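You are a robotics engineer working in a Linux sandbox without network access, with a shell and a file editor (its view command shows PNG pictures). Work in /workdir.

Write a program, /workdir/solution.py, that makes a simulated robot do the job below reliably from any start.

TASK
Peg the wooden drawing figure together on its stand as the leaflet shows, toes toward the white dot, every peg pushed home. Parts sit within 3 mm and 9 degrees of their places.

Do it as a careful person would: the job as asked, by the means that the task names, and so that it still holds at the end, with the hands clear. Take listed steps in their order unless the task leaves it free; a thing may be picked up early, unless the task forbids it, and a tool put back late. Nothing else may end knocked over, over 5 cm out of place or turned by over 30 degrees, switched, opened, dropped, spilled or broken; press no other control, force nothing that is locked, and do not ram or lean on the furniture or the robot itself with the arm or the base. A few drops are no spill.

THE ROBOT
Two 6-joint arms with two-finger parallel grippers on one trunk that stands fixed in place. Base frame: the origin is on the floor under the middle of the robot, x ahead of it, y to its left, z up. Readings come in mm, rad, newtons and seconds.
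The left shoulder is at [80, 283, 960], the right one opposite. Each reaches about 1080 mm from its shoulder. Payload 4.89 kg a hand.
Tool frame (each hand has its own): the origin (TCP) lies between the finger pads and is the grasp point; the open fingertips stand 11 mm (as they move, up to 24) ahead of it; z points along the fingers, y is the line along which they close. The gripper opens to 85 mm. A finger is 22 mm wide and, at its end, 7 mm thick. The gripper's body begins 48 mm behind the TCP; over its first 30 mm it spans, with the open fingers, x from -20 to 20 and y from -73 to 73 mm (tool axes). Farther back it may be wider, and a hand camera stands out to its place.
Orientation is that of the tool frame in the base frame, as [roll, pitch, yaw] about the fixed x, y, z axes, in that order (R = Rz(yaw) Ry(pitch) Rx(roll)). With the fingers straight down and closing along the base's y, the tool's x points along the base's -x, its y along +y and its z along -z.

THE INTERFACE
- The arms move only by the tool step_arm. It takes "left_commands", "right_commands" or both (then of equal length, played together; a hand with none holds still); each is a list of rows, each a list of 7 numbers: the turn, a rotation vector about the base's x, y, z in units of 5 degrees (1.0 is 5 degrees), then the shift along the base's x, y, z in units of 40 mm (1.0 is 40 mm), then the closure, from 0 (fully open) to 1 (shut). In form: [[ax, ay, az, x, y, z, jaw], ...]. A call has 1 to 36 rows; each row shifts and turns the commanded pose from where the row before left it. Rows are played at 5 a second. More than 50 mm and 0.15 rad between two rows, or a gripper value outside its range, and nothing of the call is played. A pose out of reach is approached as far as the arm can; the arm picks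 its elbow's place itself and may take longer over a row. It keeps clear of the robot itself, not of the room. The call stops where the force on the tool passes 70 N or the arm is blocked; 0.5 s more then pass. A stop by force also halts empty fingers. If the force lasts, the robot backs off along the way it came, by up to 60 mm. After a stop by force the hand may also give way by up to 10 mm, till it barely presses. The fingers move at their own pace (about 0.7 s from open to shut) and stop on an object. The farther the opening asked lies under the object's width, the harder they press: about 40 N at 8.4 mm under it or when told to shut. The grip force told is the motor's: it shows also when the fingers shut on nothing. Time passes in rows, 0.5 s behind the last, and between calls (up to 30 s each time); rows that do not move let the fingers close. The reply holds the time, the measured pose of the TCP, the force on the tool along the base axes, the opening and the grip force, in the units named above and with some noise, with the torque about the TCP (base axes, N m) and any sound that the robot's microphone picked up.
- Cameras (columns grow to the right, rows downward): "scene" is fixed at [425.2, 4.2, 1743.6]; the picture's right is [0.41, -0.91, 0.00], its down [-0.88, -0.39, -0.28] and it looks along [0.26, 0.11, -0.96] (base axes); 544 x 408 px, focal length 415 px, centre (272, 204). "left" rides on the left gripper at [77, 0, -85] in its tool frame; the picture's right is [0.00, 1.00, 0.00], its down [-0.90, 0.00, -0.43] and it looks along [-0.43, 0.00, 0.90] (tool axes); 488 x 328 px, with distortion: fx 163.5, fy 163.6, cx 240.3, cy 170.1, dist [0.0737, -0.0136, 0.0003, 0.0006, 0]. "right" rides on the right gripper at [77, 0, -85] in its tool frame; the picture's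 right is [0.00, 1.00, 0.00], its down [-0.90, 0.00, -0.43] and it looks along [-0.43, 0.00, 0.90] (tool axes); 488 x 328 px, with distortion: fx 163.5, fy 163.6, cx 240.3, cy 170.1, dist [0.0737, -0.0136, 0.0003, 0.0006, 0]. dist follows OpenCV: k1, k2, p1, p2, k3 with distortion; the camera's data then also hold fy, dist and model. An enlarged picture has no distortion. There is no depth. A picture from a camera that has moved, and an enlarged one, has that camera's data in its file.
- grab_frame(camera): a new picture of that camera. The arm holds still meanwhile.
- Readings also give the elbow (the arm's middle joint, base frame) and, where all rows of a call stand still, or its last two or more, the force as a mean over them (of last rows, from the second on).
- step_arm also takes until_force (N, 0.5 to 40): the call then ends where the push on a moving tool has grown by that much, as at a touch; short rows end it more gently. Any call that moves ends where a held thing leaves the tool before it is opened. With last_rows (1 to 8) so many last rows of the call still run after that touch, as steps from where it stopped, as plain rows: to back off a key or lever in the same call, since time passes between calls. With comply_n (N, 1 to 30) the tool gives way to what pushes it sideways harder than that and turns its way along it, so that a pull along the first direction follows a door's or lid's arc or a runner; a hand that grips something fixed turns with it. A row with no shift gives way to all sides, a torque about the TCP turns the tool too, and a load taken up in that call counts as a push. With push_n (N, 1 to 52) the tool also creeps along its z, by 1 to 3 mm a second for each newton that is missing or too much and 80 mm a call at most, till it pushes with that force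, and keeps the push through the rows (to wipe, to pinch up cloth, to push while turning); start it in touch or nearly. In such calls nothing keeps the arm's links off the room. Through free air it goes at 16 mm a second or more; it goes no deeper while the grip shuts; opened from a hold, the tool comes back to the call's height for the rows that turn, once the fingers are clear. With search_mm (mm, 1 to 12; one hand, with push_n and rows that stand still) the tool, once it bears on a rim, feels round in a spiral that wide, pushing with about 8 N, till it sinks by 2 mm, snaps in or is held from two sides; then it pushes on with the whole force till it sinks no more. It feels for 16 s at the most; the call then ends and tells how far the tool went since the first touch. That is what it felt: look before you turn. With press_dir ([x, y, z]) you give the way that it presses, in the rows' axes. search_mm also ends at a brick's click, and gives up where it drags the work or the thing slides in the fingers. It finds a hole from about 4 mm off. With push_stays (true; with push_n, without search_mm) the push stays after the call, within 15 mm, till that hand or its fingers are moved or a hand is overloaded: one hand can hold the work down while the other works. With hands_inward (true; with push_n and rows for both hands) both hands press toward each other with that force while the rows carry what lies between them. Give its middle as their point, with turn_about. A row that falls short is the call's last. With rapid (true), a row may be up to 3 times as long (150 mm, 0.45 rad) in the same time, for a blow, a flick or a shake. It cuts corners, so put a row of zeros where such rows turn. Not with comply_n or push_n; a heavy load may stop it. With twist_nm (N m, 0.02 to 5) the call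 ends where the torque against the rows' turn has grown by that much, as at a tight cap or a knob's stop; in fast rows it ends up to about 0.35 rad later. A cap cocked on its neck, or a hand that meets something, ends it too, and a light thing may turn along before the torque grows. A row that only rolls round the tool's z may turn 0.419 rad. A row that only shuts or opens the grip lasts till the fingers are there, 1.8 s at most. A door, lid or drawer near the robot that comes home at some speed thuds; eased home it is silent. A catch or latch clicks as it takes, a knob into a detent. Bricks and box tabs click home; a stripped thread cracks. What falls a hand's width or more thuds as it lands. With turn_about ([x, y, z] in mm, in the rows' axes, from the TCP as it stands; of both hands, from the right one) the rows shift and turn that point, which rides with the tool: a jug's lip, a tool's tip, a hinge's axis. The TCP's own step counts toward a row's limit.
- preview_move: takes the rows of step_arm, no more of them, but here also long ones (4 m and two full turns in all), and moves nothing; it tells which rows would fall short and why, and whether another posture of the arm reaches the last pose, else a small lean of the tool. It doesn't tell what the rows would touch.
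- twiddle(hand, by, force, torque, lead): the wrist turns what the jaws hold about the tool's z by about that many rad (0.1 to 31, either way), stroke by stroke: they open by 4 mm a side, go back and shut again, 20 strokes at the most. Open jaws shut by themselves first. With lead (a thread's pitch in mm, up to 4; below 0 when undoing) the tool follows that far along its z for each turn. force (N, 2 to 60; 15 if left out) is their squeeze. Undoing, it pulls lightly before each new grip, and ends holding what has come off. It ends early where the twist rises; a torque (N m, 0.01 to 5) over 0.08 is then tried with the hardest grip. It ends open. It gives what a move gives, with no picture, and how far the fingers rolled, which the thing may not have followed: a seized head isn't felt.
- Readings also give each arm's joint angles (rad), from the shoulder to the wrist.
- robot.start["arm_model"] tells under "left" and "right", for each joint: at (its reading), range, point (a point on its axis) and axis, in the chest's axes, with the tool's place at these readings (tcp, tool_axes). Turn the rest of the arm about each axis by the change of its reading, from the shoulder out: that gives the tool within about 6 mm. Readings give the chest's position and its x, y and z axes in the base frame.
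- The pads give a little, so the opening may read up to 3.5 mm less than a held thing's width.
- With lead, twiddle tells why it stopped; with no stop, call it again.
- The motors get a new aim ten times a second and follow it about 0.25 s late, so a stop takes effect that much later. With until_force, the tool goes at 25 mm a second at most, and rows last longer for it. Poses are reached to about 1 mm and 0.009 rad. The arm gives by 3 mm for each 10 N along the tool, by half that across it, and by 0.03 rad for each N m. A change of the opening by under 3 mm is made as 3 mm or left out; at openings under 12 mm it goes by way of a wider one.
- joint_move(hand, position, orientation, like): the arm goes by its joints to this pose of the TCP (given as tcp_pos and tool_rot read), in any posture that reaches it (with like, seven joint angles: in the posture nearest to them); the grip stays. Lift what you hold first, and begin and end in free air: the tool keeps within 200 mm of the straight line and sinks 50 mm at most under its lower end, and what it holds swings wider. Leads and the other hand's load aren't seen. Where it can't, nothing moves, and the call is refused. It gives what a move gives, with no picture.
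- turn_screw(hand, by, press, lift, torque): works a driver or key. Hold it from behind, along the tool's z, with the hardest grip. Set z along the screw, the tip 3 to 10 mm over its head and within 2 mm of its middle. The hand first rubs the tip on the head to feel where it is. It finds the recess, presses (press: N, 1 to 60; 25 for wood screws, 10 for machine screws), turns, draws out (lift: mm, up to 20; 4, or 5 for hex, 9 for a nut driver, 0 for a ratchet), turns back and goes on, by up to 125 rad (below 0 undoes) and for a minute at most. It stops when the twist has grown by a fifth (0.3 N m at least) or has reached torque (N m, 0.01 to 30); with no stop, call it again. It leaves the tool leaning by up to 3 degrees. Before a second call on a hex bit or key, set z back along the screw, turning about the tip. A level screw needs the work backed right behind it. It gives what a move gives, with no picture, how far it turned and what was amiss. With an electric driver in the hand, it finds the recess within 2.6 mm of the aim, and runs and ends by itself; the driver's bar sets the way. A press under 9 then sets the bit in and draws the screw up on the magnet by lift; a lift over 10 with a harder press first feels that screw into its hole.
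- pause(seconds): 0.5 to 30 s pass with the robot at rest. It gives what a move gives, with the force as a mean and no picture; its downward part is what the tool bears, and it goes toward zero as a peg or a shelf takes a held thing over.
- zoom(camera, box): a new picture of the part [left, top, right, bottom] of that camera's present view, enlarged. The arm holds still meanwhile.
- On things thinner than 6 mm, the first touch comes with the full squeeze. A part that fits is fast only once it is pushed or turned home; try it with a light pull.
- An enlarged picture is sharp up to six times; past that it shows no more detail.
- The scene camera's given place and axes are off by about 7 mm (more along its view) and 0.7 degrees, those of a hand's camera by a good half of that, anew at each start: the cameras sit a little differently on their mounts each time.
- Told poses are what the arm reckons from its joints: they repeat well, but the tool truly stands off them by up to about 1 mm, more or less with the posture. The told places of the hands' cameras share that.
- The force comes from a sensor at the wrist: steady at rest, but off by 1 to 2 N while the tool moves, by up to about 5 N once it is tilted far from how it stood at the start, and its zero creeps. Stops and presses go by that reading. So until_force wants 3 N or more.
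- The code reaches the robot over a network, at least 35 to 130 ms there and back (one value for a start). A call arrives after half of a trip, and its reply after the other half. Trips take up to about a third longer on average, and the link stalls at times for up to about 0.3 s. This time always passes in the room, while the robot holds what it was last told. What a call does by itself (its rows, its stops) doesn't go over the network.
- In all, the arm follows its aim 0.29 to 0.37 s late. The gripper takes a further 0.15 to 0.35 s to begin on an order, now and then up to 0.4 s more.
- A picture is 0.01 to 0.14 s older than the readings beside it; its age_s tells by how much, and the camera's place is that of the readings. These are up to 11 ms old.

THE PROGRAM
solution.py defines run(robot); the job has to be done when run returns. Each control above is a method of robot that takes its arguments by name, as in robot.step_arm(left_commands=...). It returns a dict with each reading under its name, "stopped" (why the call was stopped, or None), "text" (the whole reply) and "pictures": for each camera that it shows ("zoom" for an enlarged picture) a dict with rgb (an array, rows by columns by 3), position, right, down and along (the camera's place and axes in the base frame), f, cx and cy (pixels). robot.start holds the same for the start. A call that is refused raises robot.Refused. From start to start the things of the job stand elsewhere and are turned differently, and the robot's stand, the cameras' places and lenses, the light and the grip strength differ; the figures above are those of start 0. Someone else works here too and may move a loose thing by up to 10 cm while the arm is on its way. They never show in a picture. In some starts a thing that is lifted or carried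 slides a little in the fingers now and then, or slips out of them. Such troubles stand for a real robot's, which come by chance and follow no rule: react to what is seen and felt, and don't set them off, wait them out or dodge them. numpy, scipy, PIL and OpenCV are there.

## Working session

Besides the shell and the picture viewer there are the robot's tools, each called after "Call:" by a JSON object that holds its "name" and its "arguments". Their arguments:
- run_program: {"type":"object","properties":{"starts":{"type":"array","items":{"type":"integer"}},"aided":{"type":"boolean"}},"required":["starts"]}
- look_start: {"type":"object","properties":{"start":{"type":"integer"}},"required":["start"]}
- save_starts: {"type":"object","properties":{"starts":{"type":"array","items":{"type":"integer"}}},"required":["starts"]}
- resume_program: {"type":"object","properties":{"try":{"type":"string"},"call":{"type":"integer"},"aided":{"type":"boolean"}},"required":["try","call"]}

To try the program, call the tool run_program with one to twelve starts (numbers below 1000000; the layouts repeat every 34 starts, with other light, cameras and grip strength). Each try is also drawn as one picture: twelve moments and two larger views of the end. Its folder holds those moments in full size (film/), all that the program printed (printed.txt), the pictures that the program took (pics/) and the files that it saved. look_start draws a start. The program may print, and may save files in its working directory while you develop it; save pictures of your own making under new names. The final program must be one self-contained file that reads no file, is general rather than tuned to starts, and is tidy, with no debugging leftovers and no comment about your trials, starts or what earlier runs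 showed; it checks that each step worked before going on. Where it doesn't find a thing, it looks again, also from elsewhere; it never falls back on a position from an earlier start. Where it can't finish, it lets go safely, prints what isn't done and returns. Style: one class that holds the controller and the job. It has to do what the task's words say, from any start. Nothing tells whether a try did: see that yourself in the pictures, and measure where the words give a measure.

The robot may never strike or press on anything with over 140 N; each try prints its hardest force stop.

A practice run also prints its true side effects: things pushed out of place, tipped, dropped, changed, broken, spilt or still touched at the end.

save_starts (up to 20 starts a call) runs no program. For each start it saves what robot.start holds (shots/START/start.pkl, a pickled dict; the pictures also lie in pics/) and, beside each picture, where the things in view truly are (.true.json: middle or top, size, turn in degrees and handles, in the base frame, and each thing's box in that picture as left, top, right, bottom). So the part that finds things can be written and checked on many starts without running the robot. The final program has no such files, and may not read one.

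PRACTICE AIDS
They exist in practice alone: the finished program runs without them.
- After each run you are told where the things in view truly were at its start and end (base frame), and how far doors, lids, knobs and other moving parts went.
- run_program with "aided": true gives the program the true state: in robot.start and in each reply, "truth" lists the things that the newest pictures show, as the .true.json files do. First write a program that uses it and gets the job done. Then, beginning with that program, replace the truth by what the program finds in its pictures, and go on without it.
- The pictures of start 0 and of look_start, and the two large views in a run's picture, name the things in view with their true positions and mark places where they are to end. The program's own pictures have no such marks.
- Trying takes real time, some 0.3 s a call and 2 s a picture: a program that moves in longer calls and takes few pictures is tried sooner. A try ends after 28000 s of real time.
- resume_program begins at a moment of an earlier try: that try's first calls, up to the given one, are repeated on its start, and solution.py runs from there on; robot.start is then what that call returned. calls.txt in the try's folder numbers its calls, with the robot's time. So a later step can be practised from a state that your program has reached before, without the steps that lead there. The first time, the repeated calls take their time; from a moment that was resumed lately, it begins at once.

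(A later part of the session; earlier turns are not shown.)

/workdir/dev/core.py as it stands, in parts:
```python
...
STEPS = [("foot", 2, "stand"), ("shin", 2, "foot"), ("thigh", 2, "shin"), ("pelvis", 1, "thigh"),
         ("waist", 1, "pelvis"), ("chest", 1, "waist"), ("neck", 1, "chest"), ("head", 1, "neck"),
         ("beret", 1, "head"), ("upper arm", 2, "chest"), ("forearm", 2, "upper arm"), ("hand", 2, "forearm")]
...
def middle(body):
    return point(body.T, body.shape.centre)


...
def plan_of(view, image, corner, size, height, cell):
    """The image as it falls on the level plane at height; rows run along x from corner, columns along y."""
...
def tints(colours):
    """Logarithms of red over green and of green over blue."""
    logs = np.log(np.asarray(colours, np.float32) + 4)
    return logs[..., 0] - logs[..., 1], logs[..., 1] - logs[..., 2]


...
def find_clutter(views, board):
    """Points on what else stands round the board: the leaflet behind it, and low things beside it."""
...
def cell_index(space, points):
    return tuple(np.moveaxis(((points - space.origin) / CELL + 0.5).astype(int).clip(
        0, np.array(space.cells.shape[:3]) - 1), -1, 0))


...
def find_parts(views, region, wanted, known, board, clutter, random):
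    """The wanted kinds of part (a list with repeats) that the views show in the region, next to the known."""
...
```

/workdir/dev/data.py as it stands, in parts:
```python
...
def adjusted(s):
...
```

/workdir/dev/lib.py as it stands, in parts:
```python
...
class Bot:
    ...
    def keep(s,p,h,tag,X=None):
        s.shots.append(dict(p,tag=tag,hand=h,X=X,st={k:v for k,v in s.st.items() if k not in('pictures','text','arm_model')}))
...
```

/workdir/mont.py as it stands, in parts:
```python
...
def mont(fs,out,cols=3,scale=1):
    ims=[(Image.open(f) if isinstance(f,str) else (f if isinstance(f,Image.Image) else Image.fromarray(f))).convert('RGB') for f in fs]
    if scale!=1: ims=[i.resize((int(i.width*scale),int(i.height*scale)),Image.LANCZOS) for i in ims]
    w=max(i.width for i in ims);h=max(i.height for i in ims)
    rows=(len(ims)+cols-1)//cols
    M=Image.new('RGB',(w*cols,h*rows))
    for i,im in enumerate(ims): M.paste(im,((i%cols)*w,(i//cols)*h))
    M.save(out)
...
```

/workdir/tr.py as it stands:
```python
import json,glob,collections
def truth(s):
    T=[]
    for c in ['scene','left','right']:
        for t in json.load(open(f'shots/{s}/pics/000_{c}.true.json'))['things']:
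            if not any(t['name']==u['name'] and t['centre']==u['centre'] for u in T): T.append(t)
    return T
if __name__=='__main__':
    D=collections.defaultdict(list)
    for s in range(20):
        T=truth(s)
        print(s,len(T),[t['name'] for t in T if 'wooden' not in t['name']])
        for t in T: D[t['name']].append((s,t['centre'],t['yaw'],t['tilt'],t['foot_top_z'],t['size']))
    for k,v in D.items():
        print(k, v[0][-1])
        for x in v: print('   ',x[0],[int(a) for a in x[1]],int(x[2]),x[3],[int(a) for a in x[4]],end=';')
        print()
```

```bash
cd /workdir && cat dev/p5_robot.py; cat solution.py; cat dev/data.py dev/debug.py dev/t_find.py
```

```text
# ---------------------------------------------------------------- the controller and the job

class Builder:
    """Finds the parts with the hands' cameras and pegs them together in the leaflet's order."""

    def __init__(self, robot):
        self.robot = robot
        self.readings = {}
        self.note(robot.start)
        self.lens = {hand: robot.start["pictures"][hand] for hand in SIDE}
        self.told_mount = {hand: inv(self.tool(hand)) @ camera_pose(self.lens[hand]) for hand in SIDE}
        self.mount_error = {hand: np.eye(4) for hand in SIDE}
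        self.gains = {hand: np.ones(3) for hand in SIDE}
        self.closure = {hand: 0.0 for hand in SIDE}
        self.held = {hand: None for hand in SIDE}       # (part, its pose in the tool's axes)
        self.random = np.random.default_rng(0)
        self.table = TABLE_GUESS
        self.floor = self.table + 110                   # keeps the arms high till the table is surveyed
        self.board = None                               # corners of the felt board: low (x, y), high (x, y)
        self.racks = []
        self.furniture = grid([REGION[1, 0] - 20], np.arange(-600, 700, 20), self.table + np.arange(0, 330, 20))
        self.stand = None
        self.figure = []                                # the stand and all that is pegged on it
        self.loose = []

    # ------------------------------------------------------------ state

    def note(self, reply):
        self.readings.update({key: value for key, value in reply.items() if key != "pictures"})
        return reply

    def tool(self, hand):
        return frame(Rotation.from_euler("xyz", self.readings[hand + "_tool_rot"]).as_matrix(),
                     self.readings[hand + "_tcp_pos"])

    def joints(self, hand):
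        return inverse(hand, self.tool(hand))[0]

    def gap(self, hand):
        return float(np.clip(self.readings[hand + "_finger_gap"], 0, OPEN))

    def mount(self, hand):
        return self.told_mount[hand] @ self.mount_error[hand]

    def load(self, hand):
        if self.held[hand] is None:
            return None
        part, seat = self.held[hand]
        return apply(seat, thinned(part.shape.skin, 7))

    def balls(self, hand):
        return arm_balls(hand, self.joints(hand), self.gap(hand), self.load(hand))

    def bodies(self):
        return self.figure + self.loose + self.racks

    # ------------------------------------------------------------ keeping clear

    def room(self, hand, without=(), extra=(), other_arm=True):
        """What the arm has to keep clear of."""
        bodies = [body for body in self.bodies() if not any(body is one for one in without)] + list(extra)
        points = np.concatenate([self.furniture] + [apply(body.T, body.shape.skin) for body in bodies])
        centres, radii = self.balls(OTHER[hand]) if other_arm else (np.zeros((0, 3)), np.zeros(0))
        return SimpleNamespace(tree=cKDTree(points), top=points[:, 2].max(), centres=centres, radii=radii)

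    def floor_under(self, points):
        if self.board is None:
            return np.full(points.shape[:-1], self.floor)
        on_board = ((points[..., :2] > self.board[0] - 3) & (points[..., :2] < self.board[1] + 3)).all(-1)
        return self.floor + BOARD_HEIGHT * on_board

    def clearance(self, hand, q, gap, room, load=None, enough=30.0):
        """The least distance, up to enough, between the arm at joint angles (n, 6) and the room."""
        if len(q) > 200:
            return np.concatenate([self.clearance(hand, q[k:k + 200], gap, room, load, enough)
                                   for k in range(0, len(q), 200)])
        centres, radii = arm_balls(hand, q, gap, load)
        gaps = centres[..., 2] - self.floor_under(centres) - radii
        for low, high in ((0, 6), (6, 27), (27, 70)):
            chosen = (radii > low) & (radii <= high)
            distances = room.tree.query(centres[:, chosen], distance_upper_bound=high + enough)[0]
            gaps[:, chosen] = np.minimum(gaps[:, chosen], distances - radii[chosen])
        least = np.minimum(gaps.min(1), enough)
        coarse = radii > 5
        least = np.minimum(least, ball_gaps(centres[:, coarse], radii[coarse], room.centres, room.radii) - 6)
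        wrist = (radii > 20) & (radii < 46)
        forearm = radii == 52
        own = norm(centres[:, wrist, None] - centres[:, None, forearm]) - radii[wrist, None] - 52
        return np.minimum(least, 4 * own.min((1, 2)))

    def route(self, hand, goal, room):
        """Joint angles to pass through on a free way to the joint angles goal, or None."""
        start, gap, load = self.joints(hand), self.gap(hand), self.load(hand)
        ends = np.stack([start, goal])
        at_ends = self.clearance(hand, ends, gap, room, load)
        tips = forward(hand, ends)[0][:, :3, 3]

        def free_part(a, b):
            """How far from a toward b the way is free, and whether that is all of it."""
            steps = int(np.abs(b - a) @ [900, 900, 600, 350, 280, 120] / 14) + 2
            q = np.linspace(a, b, steps)[1:]
            away = norm(forward(hand, q)[0][:, None, :3, 3] - tips)
            needed = np.minimum((at_ends - 1.5 + 0.12 * away).min(1), 24)
            blocked = self.clearance(hand, q, gap, room, load) < needed
            return (q[blocked.argmax() - 2] if blocked.argmax() > 1 else None, False) if blocked.any() else (b, True)

        if free_part(start, goal)[1]:
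            return [goal]
        trees = [[[start]], [[goal]]]
        for attempt in range(240):
            growing, waiting = trees[attempt % 2], trees[1 - attempt % 2]
            base = forward(hand, growing[self.random.integers(len(growing))][-1])[0]
            away = unit(Z - base[:3, 2] - 0.3 * X + self.random.normal(0, 0.1 + attempt / 80, 3))
            target, slack = inverse(hand, shift(away * self.random.uniform(50, 160)) @ base)
            if slack < 0 or attempt % 10 > 7:
                share = self.random.uniform(0, 1, 6)
                target = np.clip(0.5 * (start * share + goal * (1 - share) + PARKED)
                                 + self.random.normal(0, 0.4, 6), JOINT_LOW, JOINT_HIGH)
            branch = min(growing, key=lambda way: norm(way[-1] - target))
            reached, _ = free_part(branch[-1], target)
            if reached is None:
                continue
            growing.append(branch + [reached])
            for branch in sorted(waiting, key=lambda way: norm(way[-1] - reached))[:2]:
                if free_part(reached, branch[-1])[1]:
                    way = (growing[-1] + branch[::-1])[::-1 if attempt % 2 else 1]
                    short = [0]
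                    while short[-1] < len(way) - 1:
                        short.append(next((k for k in range(len(way) - 1, short[-1] + 1, -1)
                                           if free_part(way[short[-1]], way[k])[1]), short[-1] + 1))
                    return [way[k] for k in short[1:]]
        return None

    # ------------------------------------------------------------ moving

    def play(self, hand, poses, **options):
        """Takes the tool through the poses, one row each; tells why it stopped early, or None."""
        poses = np.concatenate([self.tool(hand)[None], poses])
        rows = np.c_[turn_between(poses[:-1], poses[1:]) / rad(5), np.diff(poses[:, :3, 3], axis=0) / 40,
                     np.full(len(poses) - 1, self.closure[hand])]
        for first in range(0, len(rows), 36):
            reply = self.note(self.robot.step_arm(**{hand + "_commands": rows[first:first + 36].tolist()}, **options))
            if reply["stopped"]:
                return reply["stopped"]
        return None

    def line(self, hand, goal, step=20.0, **options):
        """Moves the tool straight to goal, by step mm a row at most."""
        start = self.tool(hand)
        twist = np.r_[turn_between(start, goal), goal[:3, 3] - start[:3, 3]]
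        count = int(max(norm(twist[:3]) / 0.1, norm(twist[3:]) / step)) + 1
        return self.play(hand, nudged(start, np.linspace(0, 1, count + 1)[1:, None] * twist, start[:3, 3]), **options)

    def travel(self, hand, goal):
        """Moves the arm round all that is known to the joint angles goal, parking the other if need be."""
        if np.abs(goal - self.joints(hand)).max() < 0.02:
            return
        way = self.route(hand, goal, self.room(hand))
        if way is None and self.held[OTHER[hand]] is None and norm(self.joints(OTHER[hand]) - PARKED) > 0.1:
            self.travel(OTHER[hand], PARKED)
            way = self.route(hand, goal, self.room(hand))
        if way is None:
            raise Setback(f"no free way for the {hand} arm")
        for stop in way:
            start = self.joints(hand)
            fine = forward(hand, np.linspace(start, stop, 41))[0]
            pace = max(norm(turn_between(fine[:-1], fine[1:])).max() / 0.14,
                       norm(np.diff(fine[:, :3, 3], axis=0)).max() / 46, np.abs(stop - start).max() / 40 / 0.17)
            stopped = self.play(hand, forward(hand, np.linspace(start, stop, int(40 * pace) + 2)[1:])[0])
            if stopped:
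                raise Setback(f"the {hand} arm was stopped on its way: {stopped}")

    def set_fingers(self, hand, opening):
        self.closure[hand] = float(np.clip(1 - opening / OPEN, 0, 1))
        self.play(hand, self.tool(hand)[None])

    def rest(self, seconds=0.5):
        self.note(self.robot.pause(seconds=seconds))

    # ------------------------------------------------------------ looking

    def photo(self, hand, points, zoom=6.0, most=1):
        """One picture of the points, put together from up to most enlarged ones."""
        lens = self.lens[hand]
        size = np.array(lens["rgb"].shape[1::-1], float)
        local = apply(inv(self.tool(hand) @ self.mount(hand)), points)
        rays = np.clip(local[:, :2] / np.maximum(local[:, 2:], 1), -FIELD, FIELD)
        low, high = rays.min(0), rays.max(0)
        while True:
            window = size / lens["f"] / zoom
            counts = np.ceil((high - low) / window / 0.95).clip(1).astype(int)
            if counts.prod() <= most or zoom <= 1:
                break
            zoom = max(zoom / 1.04, 1)
        tiles = []
        for index in grid(*map(np.arange, counts)):
            centre = (low + high) / 2 + (index - (counts - 1) / 2) * window * 0.95
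            corners = centre + window * grid((-0.5, 0.5), (-0.5, 0.5))
            squares = (corners ** 2).sum(1, keepdims=True).clip(0, 3)
            corners = corners * (1 + lens["dist"][0] * squares + lens["dist"][1] * squares ** 2)
            corners = corners * lens["f"] + [lens["cx"], lens["cy"]]
            box = np.r_[corners.min(0).clip(0, size - 20), corners.max(0).clip(20, size)]
            tiles.append(self.robot.zoom(camera=hand, box=box.tolist())["pictures"]["zoom"])
        view = stitch(tiles, self.gains[hand])
        view.hand, view.tool = hand, view.T @ inv(self.told_mount[hand])
        view.T = view.T @ self.mount_error[hand]
        for arm in SIDE:
            blank_out(view, *arm_balls(arm, self.joints(arm), self.gap(arm)))
        return view

    def vantages(self, hand, eyes, costs, targets, aside=(0,), gap=OPEN, weights=None):
        """Reachable tool poses with the camera at one of the eyes and the targets in view, the best first."""
        ways = grid((-8, 8, 22), aside, np.arange(0, 360, 30))
        looks = unit(np.c_[-np.tan(rad(ways[:, 0])), np.tan(rad(ways[:, 1])), np.ones(len(ways))])
        leans = np.stack([spin(rad(roll) * Z) @ swing(look, Z) for look, roll in zip(looks, ways[:, 2])])
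        sights = np.stack([swing(Z, unit(unit(targets - eye).mean(0))) for eye in eyes])
        tools = (shift(eyes) @ sights)[:, None] @ leans @ shift(-self.mount(hand)[:3, 3])
        seen = self.in_view(hand, tools[:1].reshape(-1, 4, 4) if len(targets) < 20 else tools.reshape(-1, 4, 4), targets, gap)
        costs = (costs[:, None] + 4 * (1 - np.average(seen, 1, weights).reshape(-1, len(ways)))).ravel()
        q, slack = inverse(hand, tools.reshape(-1, 4, 4))
        costs = costs + 0.12 * np.abs(q - self.joints(hand)).max(1) + 0.3 * ramp(slack, 0.3, 0)
        order = np.argsort(costs)
        return q[order[slack[order] > 0.02]], costs[order[slack[order] > 0.02]]

    def in_view(self, hand, tools, targets, gap):
        """Which targets the hand's camera sees past its own gripper, for each tool pose."""
        mount, balls = self.mount(hand), gripper_balls(gap)
        balls = balls[(balls[:, 3] > 3) & (balls[:, 2] > -100)]
        local = apply(inv(tools), targets).reshape(-1, 3)
        rays = apply(inv(mount), local)
        seen = (np.abs(rays[:, :2]) < 0.97 * FIELD * rays[:, 2:]).all(1)
        seen[seen] = sight_clearance(mount[:3, 3], local[seen], balls[balls[:, 0] < 40, :3], balls[balls[:, 0] < 40, 3]) > 1
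        return seen.reshape(len(tools), -1)

    def go_to_first(self, hand, choices, margin=18.0):
        """Travels to the first of the joint angles that is clear of everything; False if there is none."""
        room, failures = self.room(hand), 0
        for first in range(0, min(len(choices), 1500), 50):
            batch = choices[first:first + 50]
            for q in batch[self.clearance(hand, batch, self.gap(hand), room, self.load(hand)) > margin][:2]:
                try:
                    self.travel(hand, q)
                    self.rest()
                    return True
                except Setback:
                    failures += 1
                    if failures > 2:
                        return False
        return False

    # ------------------------------------------------------------ finding the stand, calibrating

    def locate_stand(self):
        """Looks for the stand from above the table's near edge, from ever other places."""
        targets = grid(np.linspace(*REGION[:, 0], 5), np.linspace(-300, 300, 7), [self.table])
        for hand, x, y in itertools.chain(*[[("left", x, y), ("right", x, -y)]
                                            for x, y in ((560, 90), (700, 250), (640, 0))]):
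            eye = np.array([[x, y, self.table + 370.0]])
            if self.go_to_first(hand, self.vantages(hand, eye, np.zeros(1), targets + y * Y)[0]):
                view = self.photo(hand, targets + y * Y, 1.8, 2)
                stand = find_stand(view, REGION, self.table + BOARD_HEIGHT + STAND_HEIGHT)
                if stand is not None:
                    return stand
            self.travel(hand, PARKED)
        raise Setback("the stand was not found")

    def calibrate(self):
        """Finds the stand and, from many views of it, how each camera truly sits on its hand."""
        guess = self.locate_stand().T[:3, 3]
        around = np.stack([guess[:2] - 100, guess[:2] + 100])
        targets = guess + 78 * CIRCLE[::4]
        views, stands = [], []
        for hand in sorted(SIDE, key=lambda one: -norm(self.joints(one) - PARKED)):
            for azimuth, elevation, distance, roll in CALIBRATION_VIEWS:
                s = SIDE[hand]
                spread = grid((-15, 0, 15), (-8, 0, 8))
                eyes = guess + distance * bearing(rad(s * azimuth + spread[:, 0]), rad(elevation + spread[:, 1]))
                q, costs = self.vantages(hand, eyes, norm(spread) / 100, targets)
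                if self.go_to_first(hand, q[np.argsort(costs + 0.6 * np.abs(q[:, 5] - rad(roll)))]):
                    view = self.photo(hand, targets)
                    stand = find_stand(view, around, guess[2])
                    if stand is not None:
                        views.append(view)
                        stands.append(stand)
            self.travel(hand, PARKED)
        by_hand = {hand: [view for view in views if view.hand == hand] for hand in SIDE}
        if min(map(len, by_hand.values())) < 4:
            raise Setback("too few clear views of the stand")
        system = np.concatenate([np.c_[np.eye(3), -view.T[:3, :3] * (view.hand == "left"),
                                       -view.T[:3, :3] * (view.hand == "right")] for view in views])
        rough = np.linalg.lstsq(system, np.concatenate([stand.T[:3, 3] for stand in stands]), rcond=None)[0]
        for view in views:
            view.T = view.T @ shift(rough[3:6] if view.hand == "left" else rough[6:])
        toes = np.median([stand.T[:2, 1] for stand in stands], 0)
        self.stand = thing("stand", shift(rough[:3]) @ spin(np.arctan2(-toes[0], toes[1]) * Z))
        fit([([self.stand], leeway([0.01, 0.01, 5], 5))], views, (4, 3, 2, 1.5, 1, 1),
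            mounts=[(by_hand[hand], leeway(0.5, 5)) for hand in SIDE])
        if match(self.stand, views, within=1.0) < 0.55:
            raise Setback("the views of the stand do not agree")
        felt = self.stand.T[:3, 3] - STAND_HEIGHT * Z + 72 * CIRCLE
        for hand, seen in by_hand.items():
            self.mount_error[hand] = inv(seen[0].tool @ self.told_mount[hand]) @ seen[0].T
            colours = np.concatenate([sample(view.image, project(view, felt)[None])[0] for view in seen]) + 1
            grey = np.median(colours / colours.mean(1, keepdims=True), 0)
            self.gains[hand] = np.clip(grey.max() / grey, 1, 1.6)
        self.figure = [self.stand]
        self.table = self.stand.T[2, 3] - STAND_HEIGHT - BOARD_HEIGHT
        return views

    # ------------------------------------------------------------ surveying

    def scan(self, stations, region):
        """Pictures of the region's part of the table, taken from about each of the stations."""
        spots = grid(*[np.linspace(low, high, int((high - low) / 60) + 2) for low, high in region.T], [self.table])
        views, times_seen = [], np.zeros(len(spots))
        for station in stations:
            hand = "left" if station[1] > 0 else "right"
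            eyes = station + grid((0, -40, -90), (0, -30, 30), (0, 50))
            near = norm(spots - station) < 1.8 * (station[2] - self.table)
            if near.sum() < 2:
                continue
            self.travel(OTHER[hand], PARKED)
            choices = self.vantages(hand, eyes, norm(eyes - station) / 100, spots[near], (0, -20, 20),
                                    weights=0.6 ** times_seen[near])[0]
            if self.go_to_first(hand, choices):
                near &= self.in_view(hand, self.tool(hand)[None], spots, self.gap(hand))[0]
                if near.any():
                    views.append(self.photo(hand, np.r_[spots[near], spots[near] + 50 * Z], 3.0, 9))
                    times_seen += near
        return views
import sys; sys.path.insert(0,'/workdir/dev')
from debug import *
def run(robot):
    t=time.time(); b=Builder(robot)
    for h in SIDE: b.travel(h,PARKED)
    cal=b.calibrate()
    y=b.stand.T[1,3]
    views=b.scan(STATIONS+[0,y,b.table],np.array([[570,y-520],[1020,y+450]]))
    print('cal',len(cal),round(match(b.stand,cal,within=1.0),2),'scan',len(views),round(time.time()-t))
    pickle.dump(dict(cal=[pack(v) for v in cal],views=[pack(v) for v in views],stand=b.stand.T,gains=b.gains,table=b.table),open('survey.pkl','wb'))
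import sys,glob,os; sys.path.insert(0,'/workdir/dev'); sys.path.insert(0,'/workdir')
from debug import *
from mont import mont
import tr
os.chdir('/workdir')
RUNS={5:'007',3:'008',7:'008',8:'008',9:'008',10:'008',**{s:'010' for s in (0,1,2,4,11,12,13,14,15,16,18,19)}}
def load(s):
    d=pickle.load(open(f'runs/{RUNS[s]}_start{s}/survey.pkl','rb'))
    return SimpleNamespace(views=[unpack(v) for v in d['views']],stand=thing('stand',d['stand']),table=d['table'],cal=d['cal'])
def kind_of(name): return {'waist ball':'waist','red beret':'beret','figure stand':'stand'}.get(name,name.replace('wooden ',''))
def true_parts(s): return [(kind_of(t['name']),np.array(t['centre'],float),t['yaw'],t['tilt']) for t in tr.truth(s)]

def adjusted(s):
    f=f'pics/adj{s}.pkl'; D=load(s)
    if not os.path.exists(f):
        y=D.stand.T[1,3]; region=np.array([[560,y-540],[1030,y+470]])
        board,racks=find_board(D.views,region,D.table); allv=[unpack(v) for v in D.cal]+D.views; st=D.stand
        G=[(racks,leeway([.01,.01,1],3)),([st],leeway([.01,.01,1],3))]
        fit(G,allv,(2,1.5,1,1),mounts=[([v for v in allv if v.hand==h],leeway(.5,3)) for h in SIDE])
        fit(G,allv,(1.5,1,.7),mounts=[([v],leeway(.06,.5)) for v in allv])
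        pickle.dump(([v.T for v in D.views],racks[0].T@shift(-RACK_PLACES[0]),st.T),open(f,'wb'))
    Ts,D.board,D.stand.T=pickle.load(open(f,'rb'))
    for v,T in zip(D.views,Ts): v.T=T
    D.racks=[thing('rack',D.board@shift(p)) for p in RACK_PLACES]
    return D
"""dev harness: records the calls, draws overlays"""
import os, sys, time, pickle
os.environ['OMP_NUM_THREADS']=os.environ['OPENBLAS_NUM_THREADS']='1'
import numpy as np, cv2
import core
from core import *
cv2.setNumThreads(1)
np.set_printoptions(suppress=True,precision=2,linewidth=170)
def draw(view,bodies,others=(),scale=1,crop=None,reach=None):
    im=view.image.copy(); im[view.free==0]=(im[view.free==0]*.6+[60,0,60]).astype(np.uint8)
    o=np.zeros(2)
    if crop is not None:
        c=project(view,crop[0][None])[0]; h=crop[1]*pixels_per_mm(view,crop[0]); scale=crop[2]/2/h; o=c-h
    im=cv2.warpAffine(im,np.c_[np.eye(2)*scale,-o*scale],(crop[2],crop[2]) if crop is not None else (int(im.shape[1]*scale),int(im.shape[0]*scale)),flags=cv2.INTER_CUBIC)
    for b in bodies:
        rim=outline(b,view,list(bodies)+list(others))
        if rim is None: continue
        off,ql=find_edges(view,rim,max(.7,2/rim.scale)); good=(ql>.15)&(abs(off)<max(1,.35*rim.scale))
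        for p,g in zip((project(view,rim.points)-o)*scale,good): cv2.circle(im,(int(p[0]*16),int(p[1]*16)),12,(0,255,255) if g else (255,0,255),-1,cv2.LINE_AA,4)
    return im
def pack(view):
    d=dict(vars(view)); d['image']=cv2.imencode('.png',view.image)[1]; d['free']=cv2.imencode('.png',view.free)[1]; return d
def unpack(d):
    v=SimpleNamespace(**d); v.image=cv2.imdecode(d['image'],-1); v.free=cv2.imdecode(d['free'],-1); return v
from data import *
WANT=[k for k,n,_ in STEPS for _ in range(n)]
for s in map(int,sys.argv[1:]):
    D=adjusted(s); t=time.time(); y=D.stand.T[1,3]; region=np.array([[560,y-540],[1030,y+470]])
    board,racks=D.board,D.racks
    furn,spots=find_clutter(D.views,board)
    region=board[:2,3]+[[-205,-500],[215,430]]
    parts,found=find_parts(D.views,region,WANT,[D.stand]+racks,board,spots,np.random.default_rng(0))
    pickle.dump((board,[(p.kind,p.T,p.match) for p in parts]),open(f'pics/found{s}.pkl','wb'))
    msg=[]
    def mid(p): c=np.concatenate([q.points for q in p.shape.pieces]); return point(p.T,(c.min(0)+c.max(0))/2)
    for k,c,yaw,tilt in true_parts(s):
        if k=='stand': continue
        ps=[p for p in parts if p.kind==k]; p=min(ps,key=lambda p:norm(mid(p)-c)) if ps else None
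        if p is None: msg.append(f'NO {k} {c} t{tilt}'); continue
        ti=np.degrees(np.arccos(np.clip(p.T[2,2],-1,1)))
        if norm(mid(p)-c)>(3.5 if k=='beret' else 2.5) or abs(ti-tilt)>5: msg.append(f'BAD {k} {c} t{tilt}: d{mid(p)-c} t{ti:.0f} m{p.match:.2f}')
    print(s,f'{time.time()-t:.0f}s',len(parts),'low',[(p.kind,round(float(p.match),2)) for p in sorted(parts,key=lambda p:p.match)[:3]],'extra',[(p.kind,round(float(p.match),2),middle(p).round().tolist()) for p in found if not any(p is q for q in parts)],*msg,sep=' ',flush=True)
```

```bash
cd /workdir && cat dev/t_dbg.py dev/v7.py dev/v9.py mont.py tr.py dev/build.sh; ls runs; ls pics | head -50
```

```text
from data import *
ims=[]
for a in sys.argv[1:]:
    s,kind,n=(a.split(':')+['0'])[:3]; s=int(s); kind=kind.replace('_',' ')
    D=adjusted(s); c=[p for p in true_parts(s) if p[0]==kind][int(n)][1]
    space=carve(D.views,np.array([c[:2]-60,c[:2]+60]),D.board)
    opts=[p for p in proposals(space,[kind],D.board) if norm(middle(p)-c)<14]
    opts.sort(key=lambda p:-fill(space,p.shape,p.T)); close=nearest_views(D.views,c,7); R=[]
    for p in opts[:12]:
        f=fill(space,p.shape,p.T); t0=np.degrees(np.arccos(np.clip(p.T[2,2],-1,1)))
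        fit([([p],leeway(15,5))],close,(3,2,2,1.5,1),D.racks); p.match=match(p,close,D.racks,.6)
        R.append(f'{f:.2f}/t{t0:.0f}>{np.degrees(np.arccos(np.clip(p.T[2,2],-1,1))):.0f}/m{p.match:.2f}')
    print(a,*R)
    best=[max(opts[:12],key=lambda p:p.match)] if opts else []
    ims+=[draw(v,best,D.racks,crop=(c,42,220)) for v in (close+close)[:6]]
    im=np.clip(space.cells.sum(2)/12,0,255).astype(np.uint8); ims.append(cv2.resize(im,(220,220),interpolation=0))
    im=np.clip(space.cells[18:42].sum(0)/8,0,255).astype(np.uint8).transpose(1,0,2)[::-1]; ims.append(cv2.resize(im,(220,176),interpolation=0))
mont(ims,'pics/s1.png',8)
from data import *
import warnings; warnings.simplefilter('ignore')
ims=[]
for s in map(int,sys.argv[1:]):
    D=load(s); t=time.time(); y=D.stand.T[1,3]; region=np.array([[560,y-540],[1030,y+470]])
    board,racks=find_board(D.views,region,D.table); t1=time.time()
    region=board[:2,3]+[[-220,-520],[330,520]]
    furn,spots=find_clutter(D.views,board); t2=time.time()
    space=carve(D.views,region,board); t3=time.time()
    im=np.clip(space.cells[:,:,1:].sum(2)/12,0,255).astype(np.uint8); im=np.dstack([im.max(2),np.maximum(im[...,0],im[...,1]//2),im[...,0]])
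    P=[]
    for v in D.views:
        p=plan_of(v,v.image,region[0],im.shape,D.table,2.).astype(np.float32); p[plan_of(v,v.free,region[0],im.shape,D.table,2.)==0]=np.nan; P.append(p)
    m=np.nan_to_num(np.nanmedian(P,0)).astype(np.uint8)
    i=cell_index(space,spots); m[i[0],i[1]]=(0,0,255);im[i[0],i[1]]=(0,0,255)
    ims+=[im[::-1,::-1],m[::-1,::-1]]
mont(ims,'pics/s1.png',4,1)
from data import *
s=int(sys.argv[1]); D=load(s); board,P=pickle.load(open(f'pics/found{s}.pkl','rb'))
racks=[thing('rack',board@shift(p)) for p in RACK_PLACES]; parts=[thing(k,T) for k,T,m in P]
ims=[]; seen=set()
for p in parts:
    if p.kind in seen or len(sys.argv)>2 and p.kind not in sys.argv[2:]: continue
    seen.add(p.kind)
    vs=nearest_views(D.views,middle(p),7)
    ims+=[draw(v,parts+racks,crop=(middle(p),p.shape.radius+10,240)) for v in (vs[0],vs[2],vs[4],vs[-1])]
mont(ims,'pics/s1.png',8)
from PIL import Image
import sys
def mont(fs,out,cols=3,scale=1):
    ims=[(Image.open(f) if isinstance(f,str) else (f if isinstance(f,Image.Image) else Image.fromarray(f))).convert('RGB') for f in fs]
    if scale!=1: ims=[i.resize((int(i.width*scale),int(i.height*scale)),Image.LANCZOS) for i in ims]
    w=max(i.width for i in ims);h=max(i.height for i in ims)
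    rows=(len(ims)+cols-1)//cols
    M=Image.new('RGB',(w*cols,h*rows))
    for i,im in enumerate(ims): M.paste(im,((i%cols)*w,(i//cols)*h))
    M.save(out)
if __name__=='__main__':
    mont(sys.argv[3:],sys.argv[1],int(sys.argv[2]))
import json,glob,collections
def truth(s):
    T=[]
    for c in ['scene','left','right']:
        for t in json.load(open(f'shots/{s}/pics/000_{c}.true.json'))['things']:
            if not any(t['name']==u['name'] and t['centre']==u['centre'] for u in T): T.append(t)
    return T
if __name__=='__main__':
    D=collections.defaultdict(list)
    for s in range(20):
        T=truth(s)
        print(s,len(T),[t['name'] for t in T if 'wooden' not in t['name']])
        for t in T: D[t['name']].append((s,t['centre'],t['yaw'],t['tilt'],t['foot_top_z'],t['size']))
    for k,v in D.items():
        print(k, v[0][-1])
        for x in v: print('   ',x[0],[int(a) for a in x[1]],int(x[2]),x[3],[int(a) for a in x[4]],end=';')
        print()
cd /workdir/dev; cat p[1-9]_*.py > core.py
002_start1
003_start1
004_start1
005_start1
006_start1
007_start5
008_start10
008_start13
008_start3
008_start7
008_start8
008_start9
010_start0
010_start1
010_start11
010_start12
010_start13
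010_start14
010_start15
010_start16
010_start18
010_start19
010_start2
010_start4
adj0.pkl
adj1.pkl
adj10.pkl
adj11.pkl
adj12.pkl
adj13.pkl
adj14.pkl
adj15.pkl
adj16.pkl
adj18.pkl
adj19.pkl
adj2.pkl
adj3.pkl
adj4.pkl
adj5.pkl
adj7.pkl
adj8.pkl
adj9.pkl
colours.pkl
found0.pkl
found1.pkl
found10.pkl
found11.pkl
found12.pkl
found13.pkl
found14.pkl
found15.pkl
found16.pkl
found18.pkl
found19.pkl
found2.pkl
found3.pkl
found4.pkl
found5.pkl
found7.pkl
found8.pkl
found9.pkl
m1.png
m2.png
s1.png
s2.png
```

```bash
cd /workdir && cat > dev/t_miss.py <<'EOF'
from data import *
import core
WANT=[k for k,n,_ in STEPS for _ in range(n)]
ims=[]
for s in map(int,sys.argv[1:]):
    D=adjusted(s); board,racks=D.board,D.racks
    furn,spots=find_clutter(D.views,board)
    region=board[:2,3]+[[-205,-500],[215,430]]
    log=[]; keep={}
    orig=core.best_rival; oc=core.carve
    def br(rivals,views,others):
        c=middle(rivals[0]); k=rivals[0].kind; r=orig(rivals,views,others); log.append((c,k,r)); return r
    def cv(*a):
        keep['s']=oc(*a); keep['c']=keep['s'].cells.copy(); return keep['s']
    core.best_rival=br; core.carve=cv
    parts,found=core.find_parts(D.views,region,WANT,[D.stand]+racks,board,spots,np.random.default_rng(0))
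    core.best_rival=orig; core.carve=oc
    sp=keep['s']
    for cells in (keep['c'],sp.cells):
        im=np.clip(cells[:,:,1:].sum(2)/10,0,255).astype(np.uint8); im=np.ascontiguousarray(np.dstack([im.max(2),np.maximum(im[...,0],im[...,1]//2),im[...,0]]))
        for c,k,r in log:
            i=cell_index(sp,c); cv2.circle(im,(int(i[1]),int(i[0])),5,(0,255,0) if r else (255,0,255),1)
        ims.append(im[::-1,::-1])
    print(s,len(parts),[(k,c.round().tolist()) for c,k,r in log if r is None][:14])
mont(ims,'pics/s1.png',2,1.5)
EOF
python dev/t_miss.py 0 9 13
```

```text
0 17 [('thigh', [748.0, 557.0, 740.0]), ('head', [730.0, 559.0, 743.0]), ('head', [732.0, 561.0, 742.0]), ('pelvis', [784.0, 565.0, 746.0]), ('pelvis', [896.0, 569.0, 746.0]), ('pelvis', [900.0, 565.0, 745.0]), ('thigh', [768.0, 557.0, 744.0]), ('hand', [764.0, 553.0, 738.0]), ('hand', [916.0, 555.0, 738.0]), ('pelvis', [788.0, 569.0, 746.0]), ('hand', [952.0, -125.0, 734.0]), ('forearm', [964.0, -25.0, 736.0]), ('hand', [832.0, 327.0, 742.0]), ('upper arm', [948.0, -107.0, 737.0])]
9 15 [('pelvis', [892.0, 562.0, 744.0]), ('head', [734.0, 556.0, 742.0]), ('shin', [746.0, 552.0, 737.0]), ('head', [726.0, 406.0, 751.0]), ('head', [904.0, 522.0, 764.0]), ('head', [922.0, 528.0, 764.0]), ('pelvis', [910.0, 526.0, 754.0]), ('pelvis', [892.0, 562.0, 744.0]), ('hand', [730.0, 554.0, 733.0]), ('hand', [744.0, 550.0, 737.0]), ('hand', [724.0, 404.0, 741.0])]
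13 14 [('pelvis', [1036.0, 368.0, 746.0]), ('pelvis', [1024.0, 366.0, 746.0]), ('pelvis', [1010.0, 372.0, 744.0]), ('pelvis', [984.0, 366.0, 752.0]), ('pelvis', [998.0, 368.0, 746.0]), ('pelvis', [1028.0, 378.0, 745.0]), ('pelvis', [976.0, 376.0, 752.0]), ('pelvis', [1002.0, 378.0, 752.0]), ('pelvis', [986.0, 376.0, 746.0]), ('chest', [1028.0, 370.0, 765.0]), ('head', [896.0, 86.0, 754.0]), ('chest', [1006.0, 374.0, 765.0]), ('shin', [1030.0, 358.0, 738.0]), ('head', [976.0, 364.0, 744.0])]
```

View /workdir/pics/s1.png

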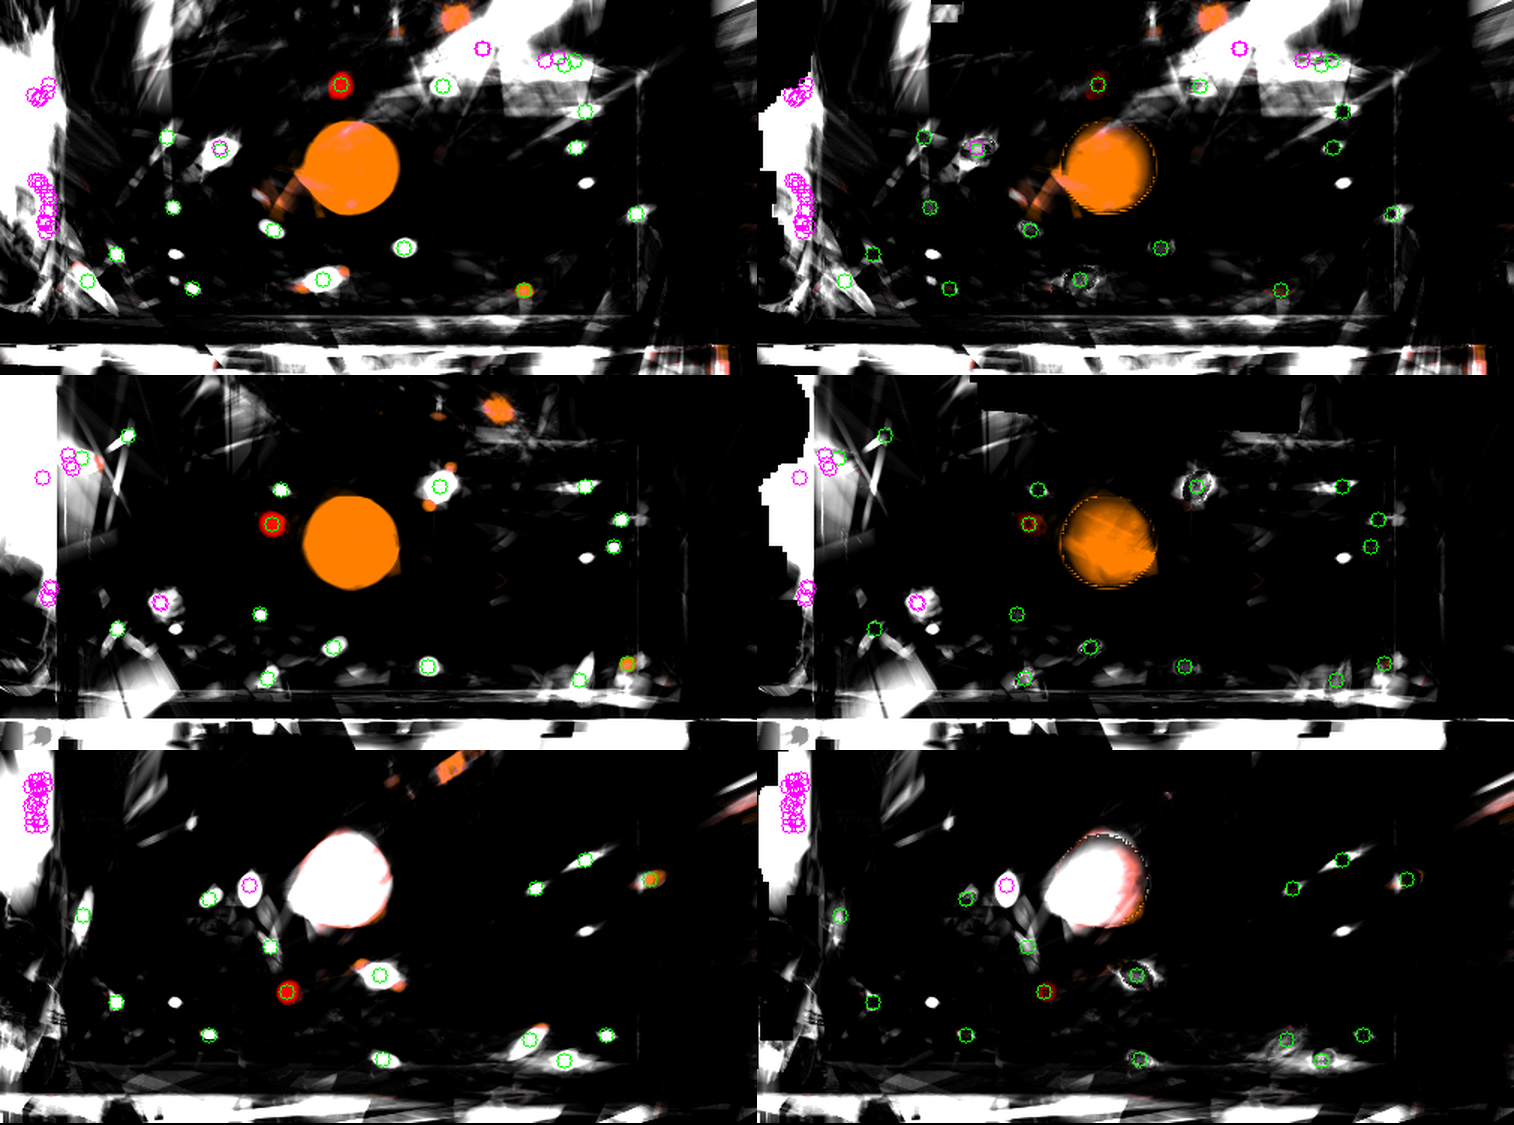

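```bash
cd /workdir && cat > dev/t_leaf.py <<'EOF'
from data import *
import warnings; warnings.simplefilter('ignore')
ims=[]
for s in map(int,sys.argv[1:]):
    D=adjusted(s); board=D.board
    region=board[:2,3]+[[100,-450],[330,600]]
    size=((region[1]-region[0])/2).astype(int)
    P=[]
    for v in D.views:
        p=plan_of(v,v.image,region[0],size,D.table,2.).astype(np.float32); p[plan_of(v,v.free,region[0],size,D.table,2.)==0]=np.nan; P.append(p)
    m=np.nan_to_num(np.nanmedian(P,0)).astype(np.uint8)
    r,y=tints(m)
    furn,spots=find_clutter(D.views,board)
    m2=m.copy(); i=((spots[:,:2]-region[0])/2).astype(int); ok=((i>=0)&(i<size)).all(1); m2[i[ok,0],i[ok,1]]=(0,0,255)
    ims+=[m2[::-1,::-1],cv2.applyColorMap(np.clip(y*500,0,255).astype(np.uint8),cv2.COLORMAP_JET)[::-1,::-1,::-1]]
mont(ims,'pics/s1.png',2,1.2)
EOF
python dev/t_leaf.py 0 1 2 4 11 12 13 14 15
```

```text
(no output)
```

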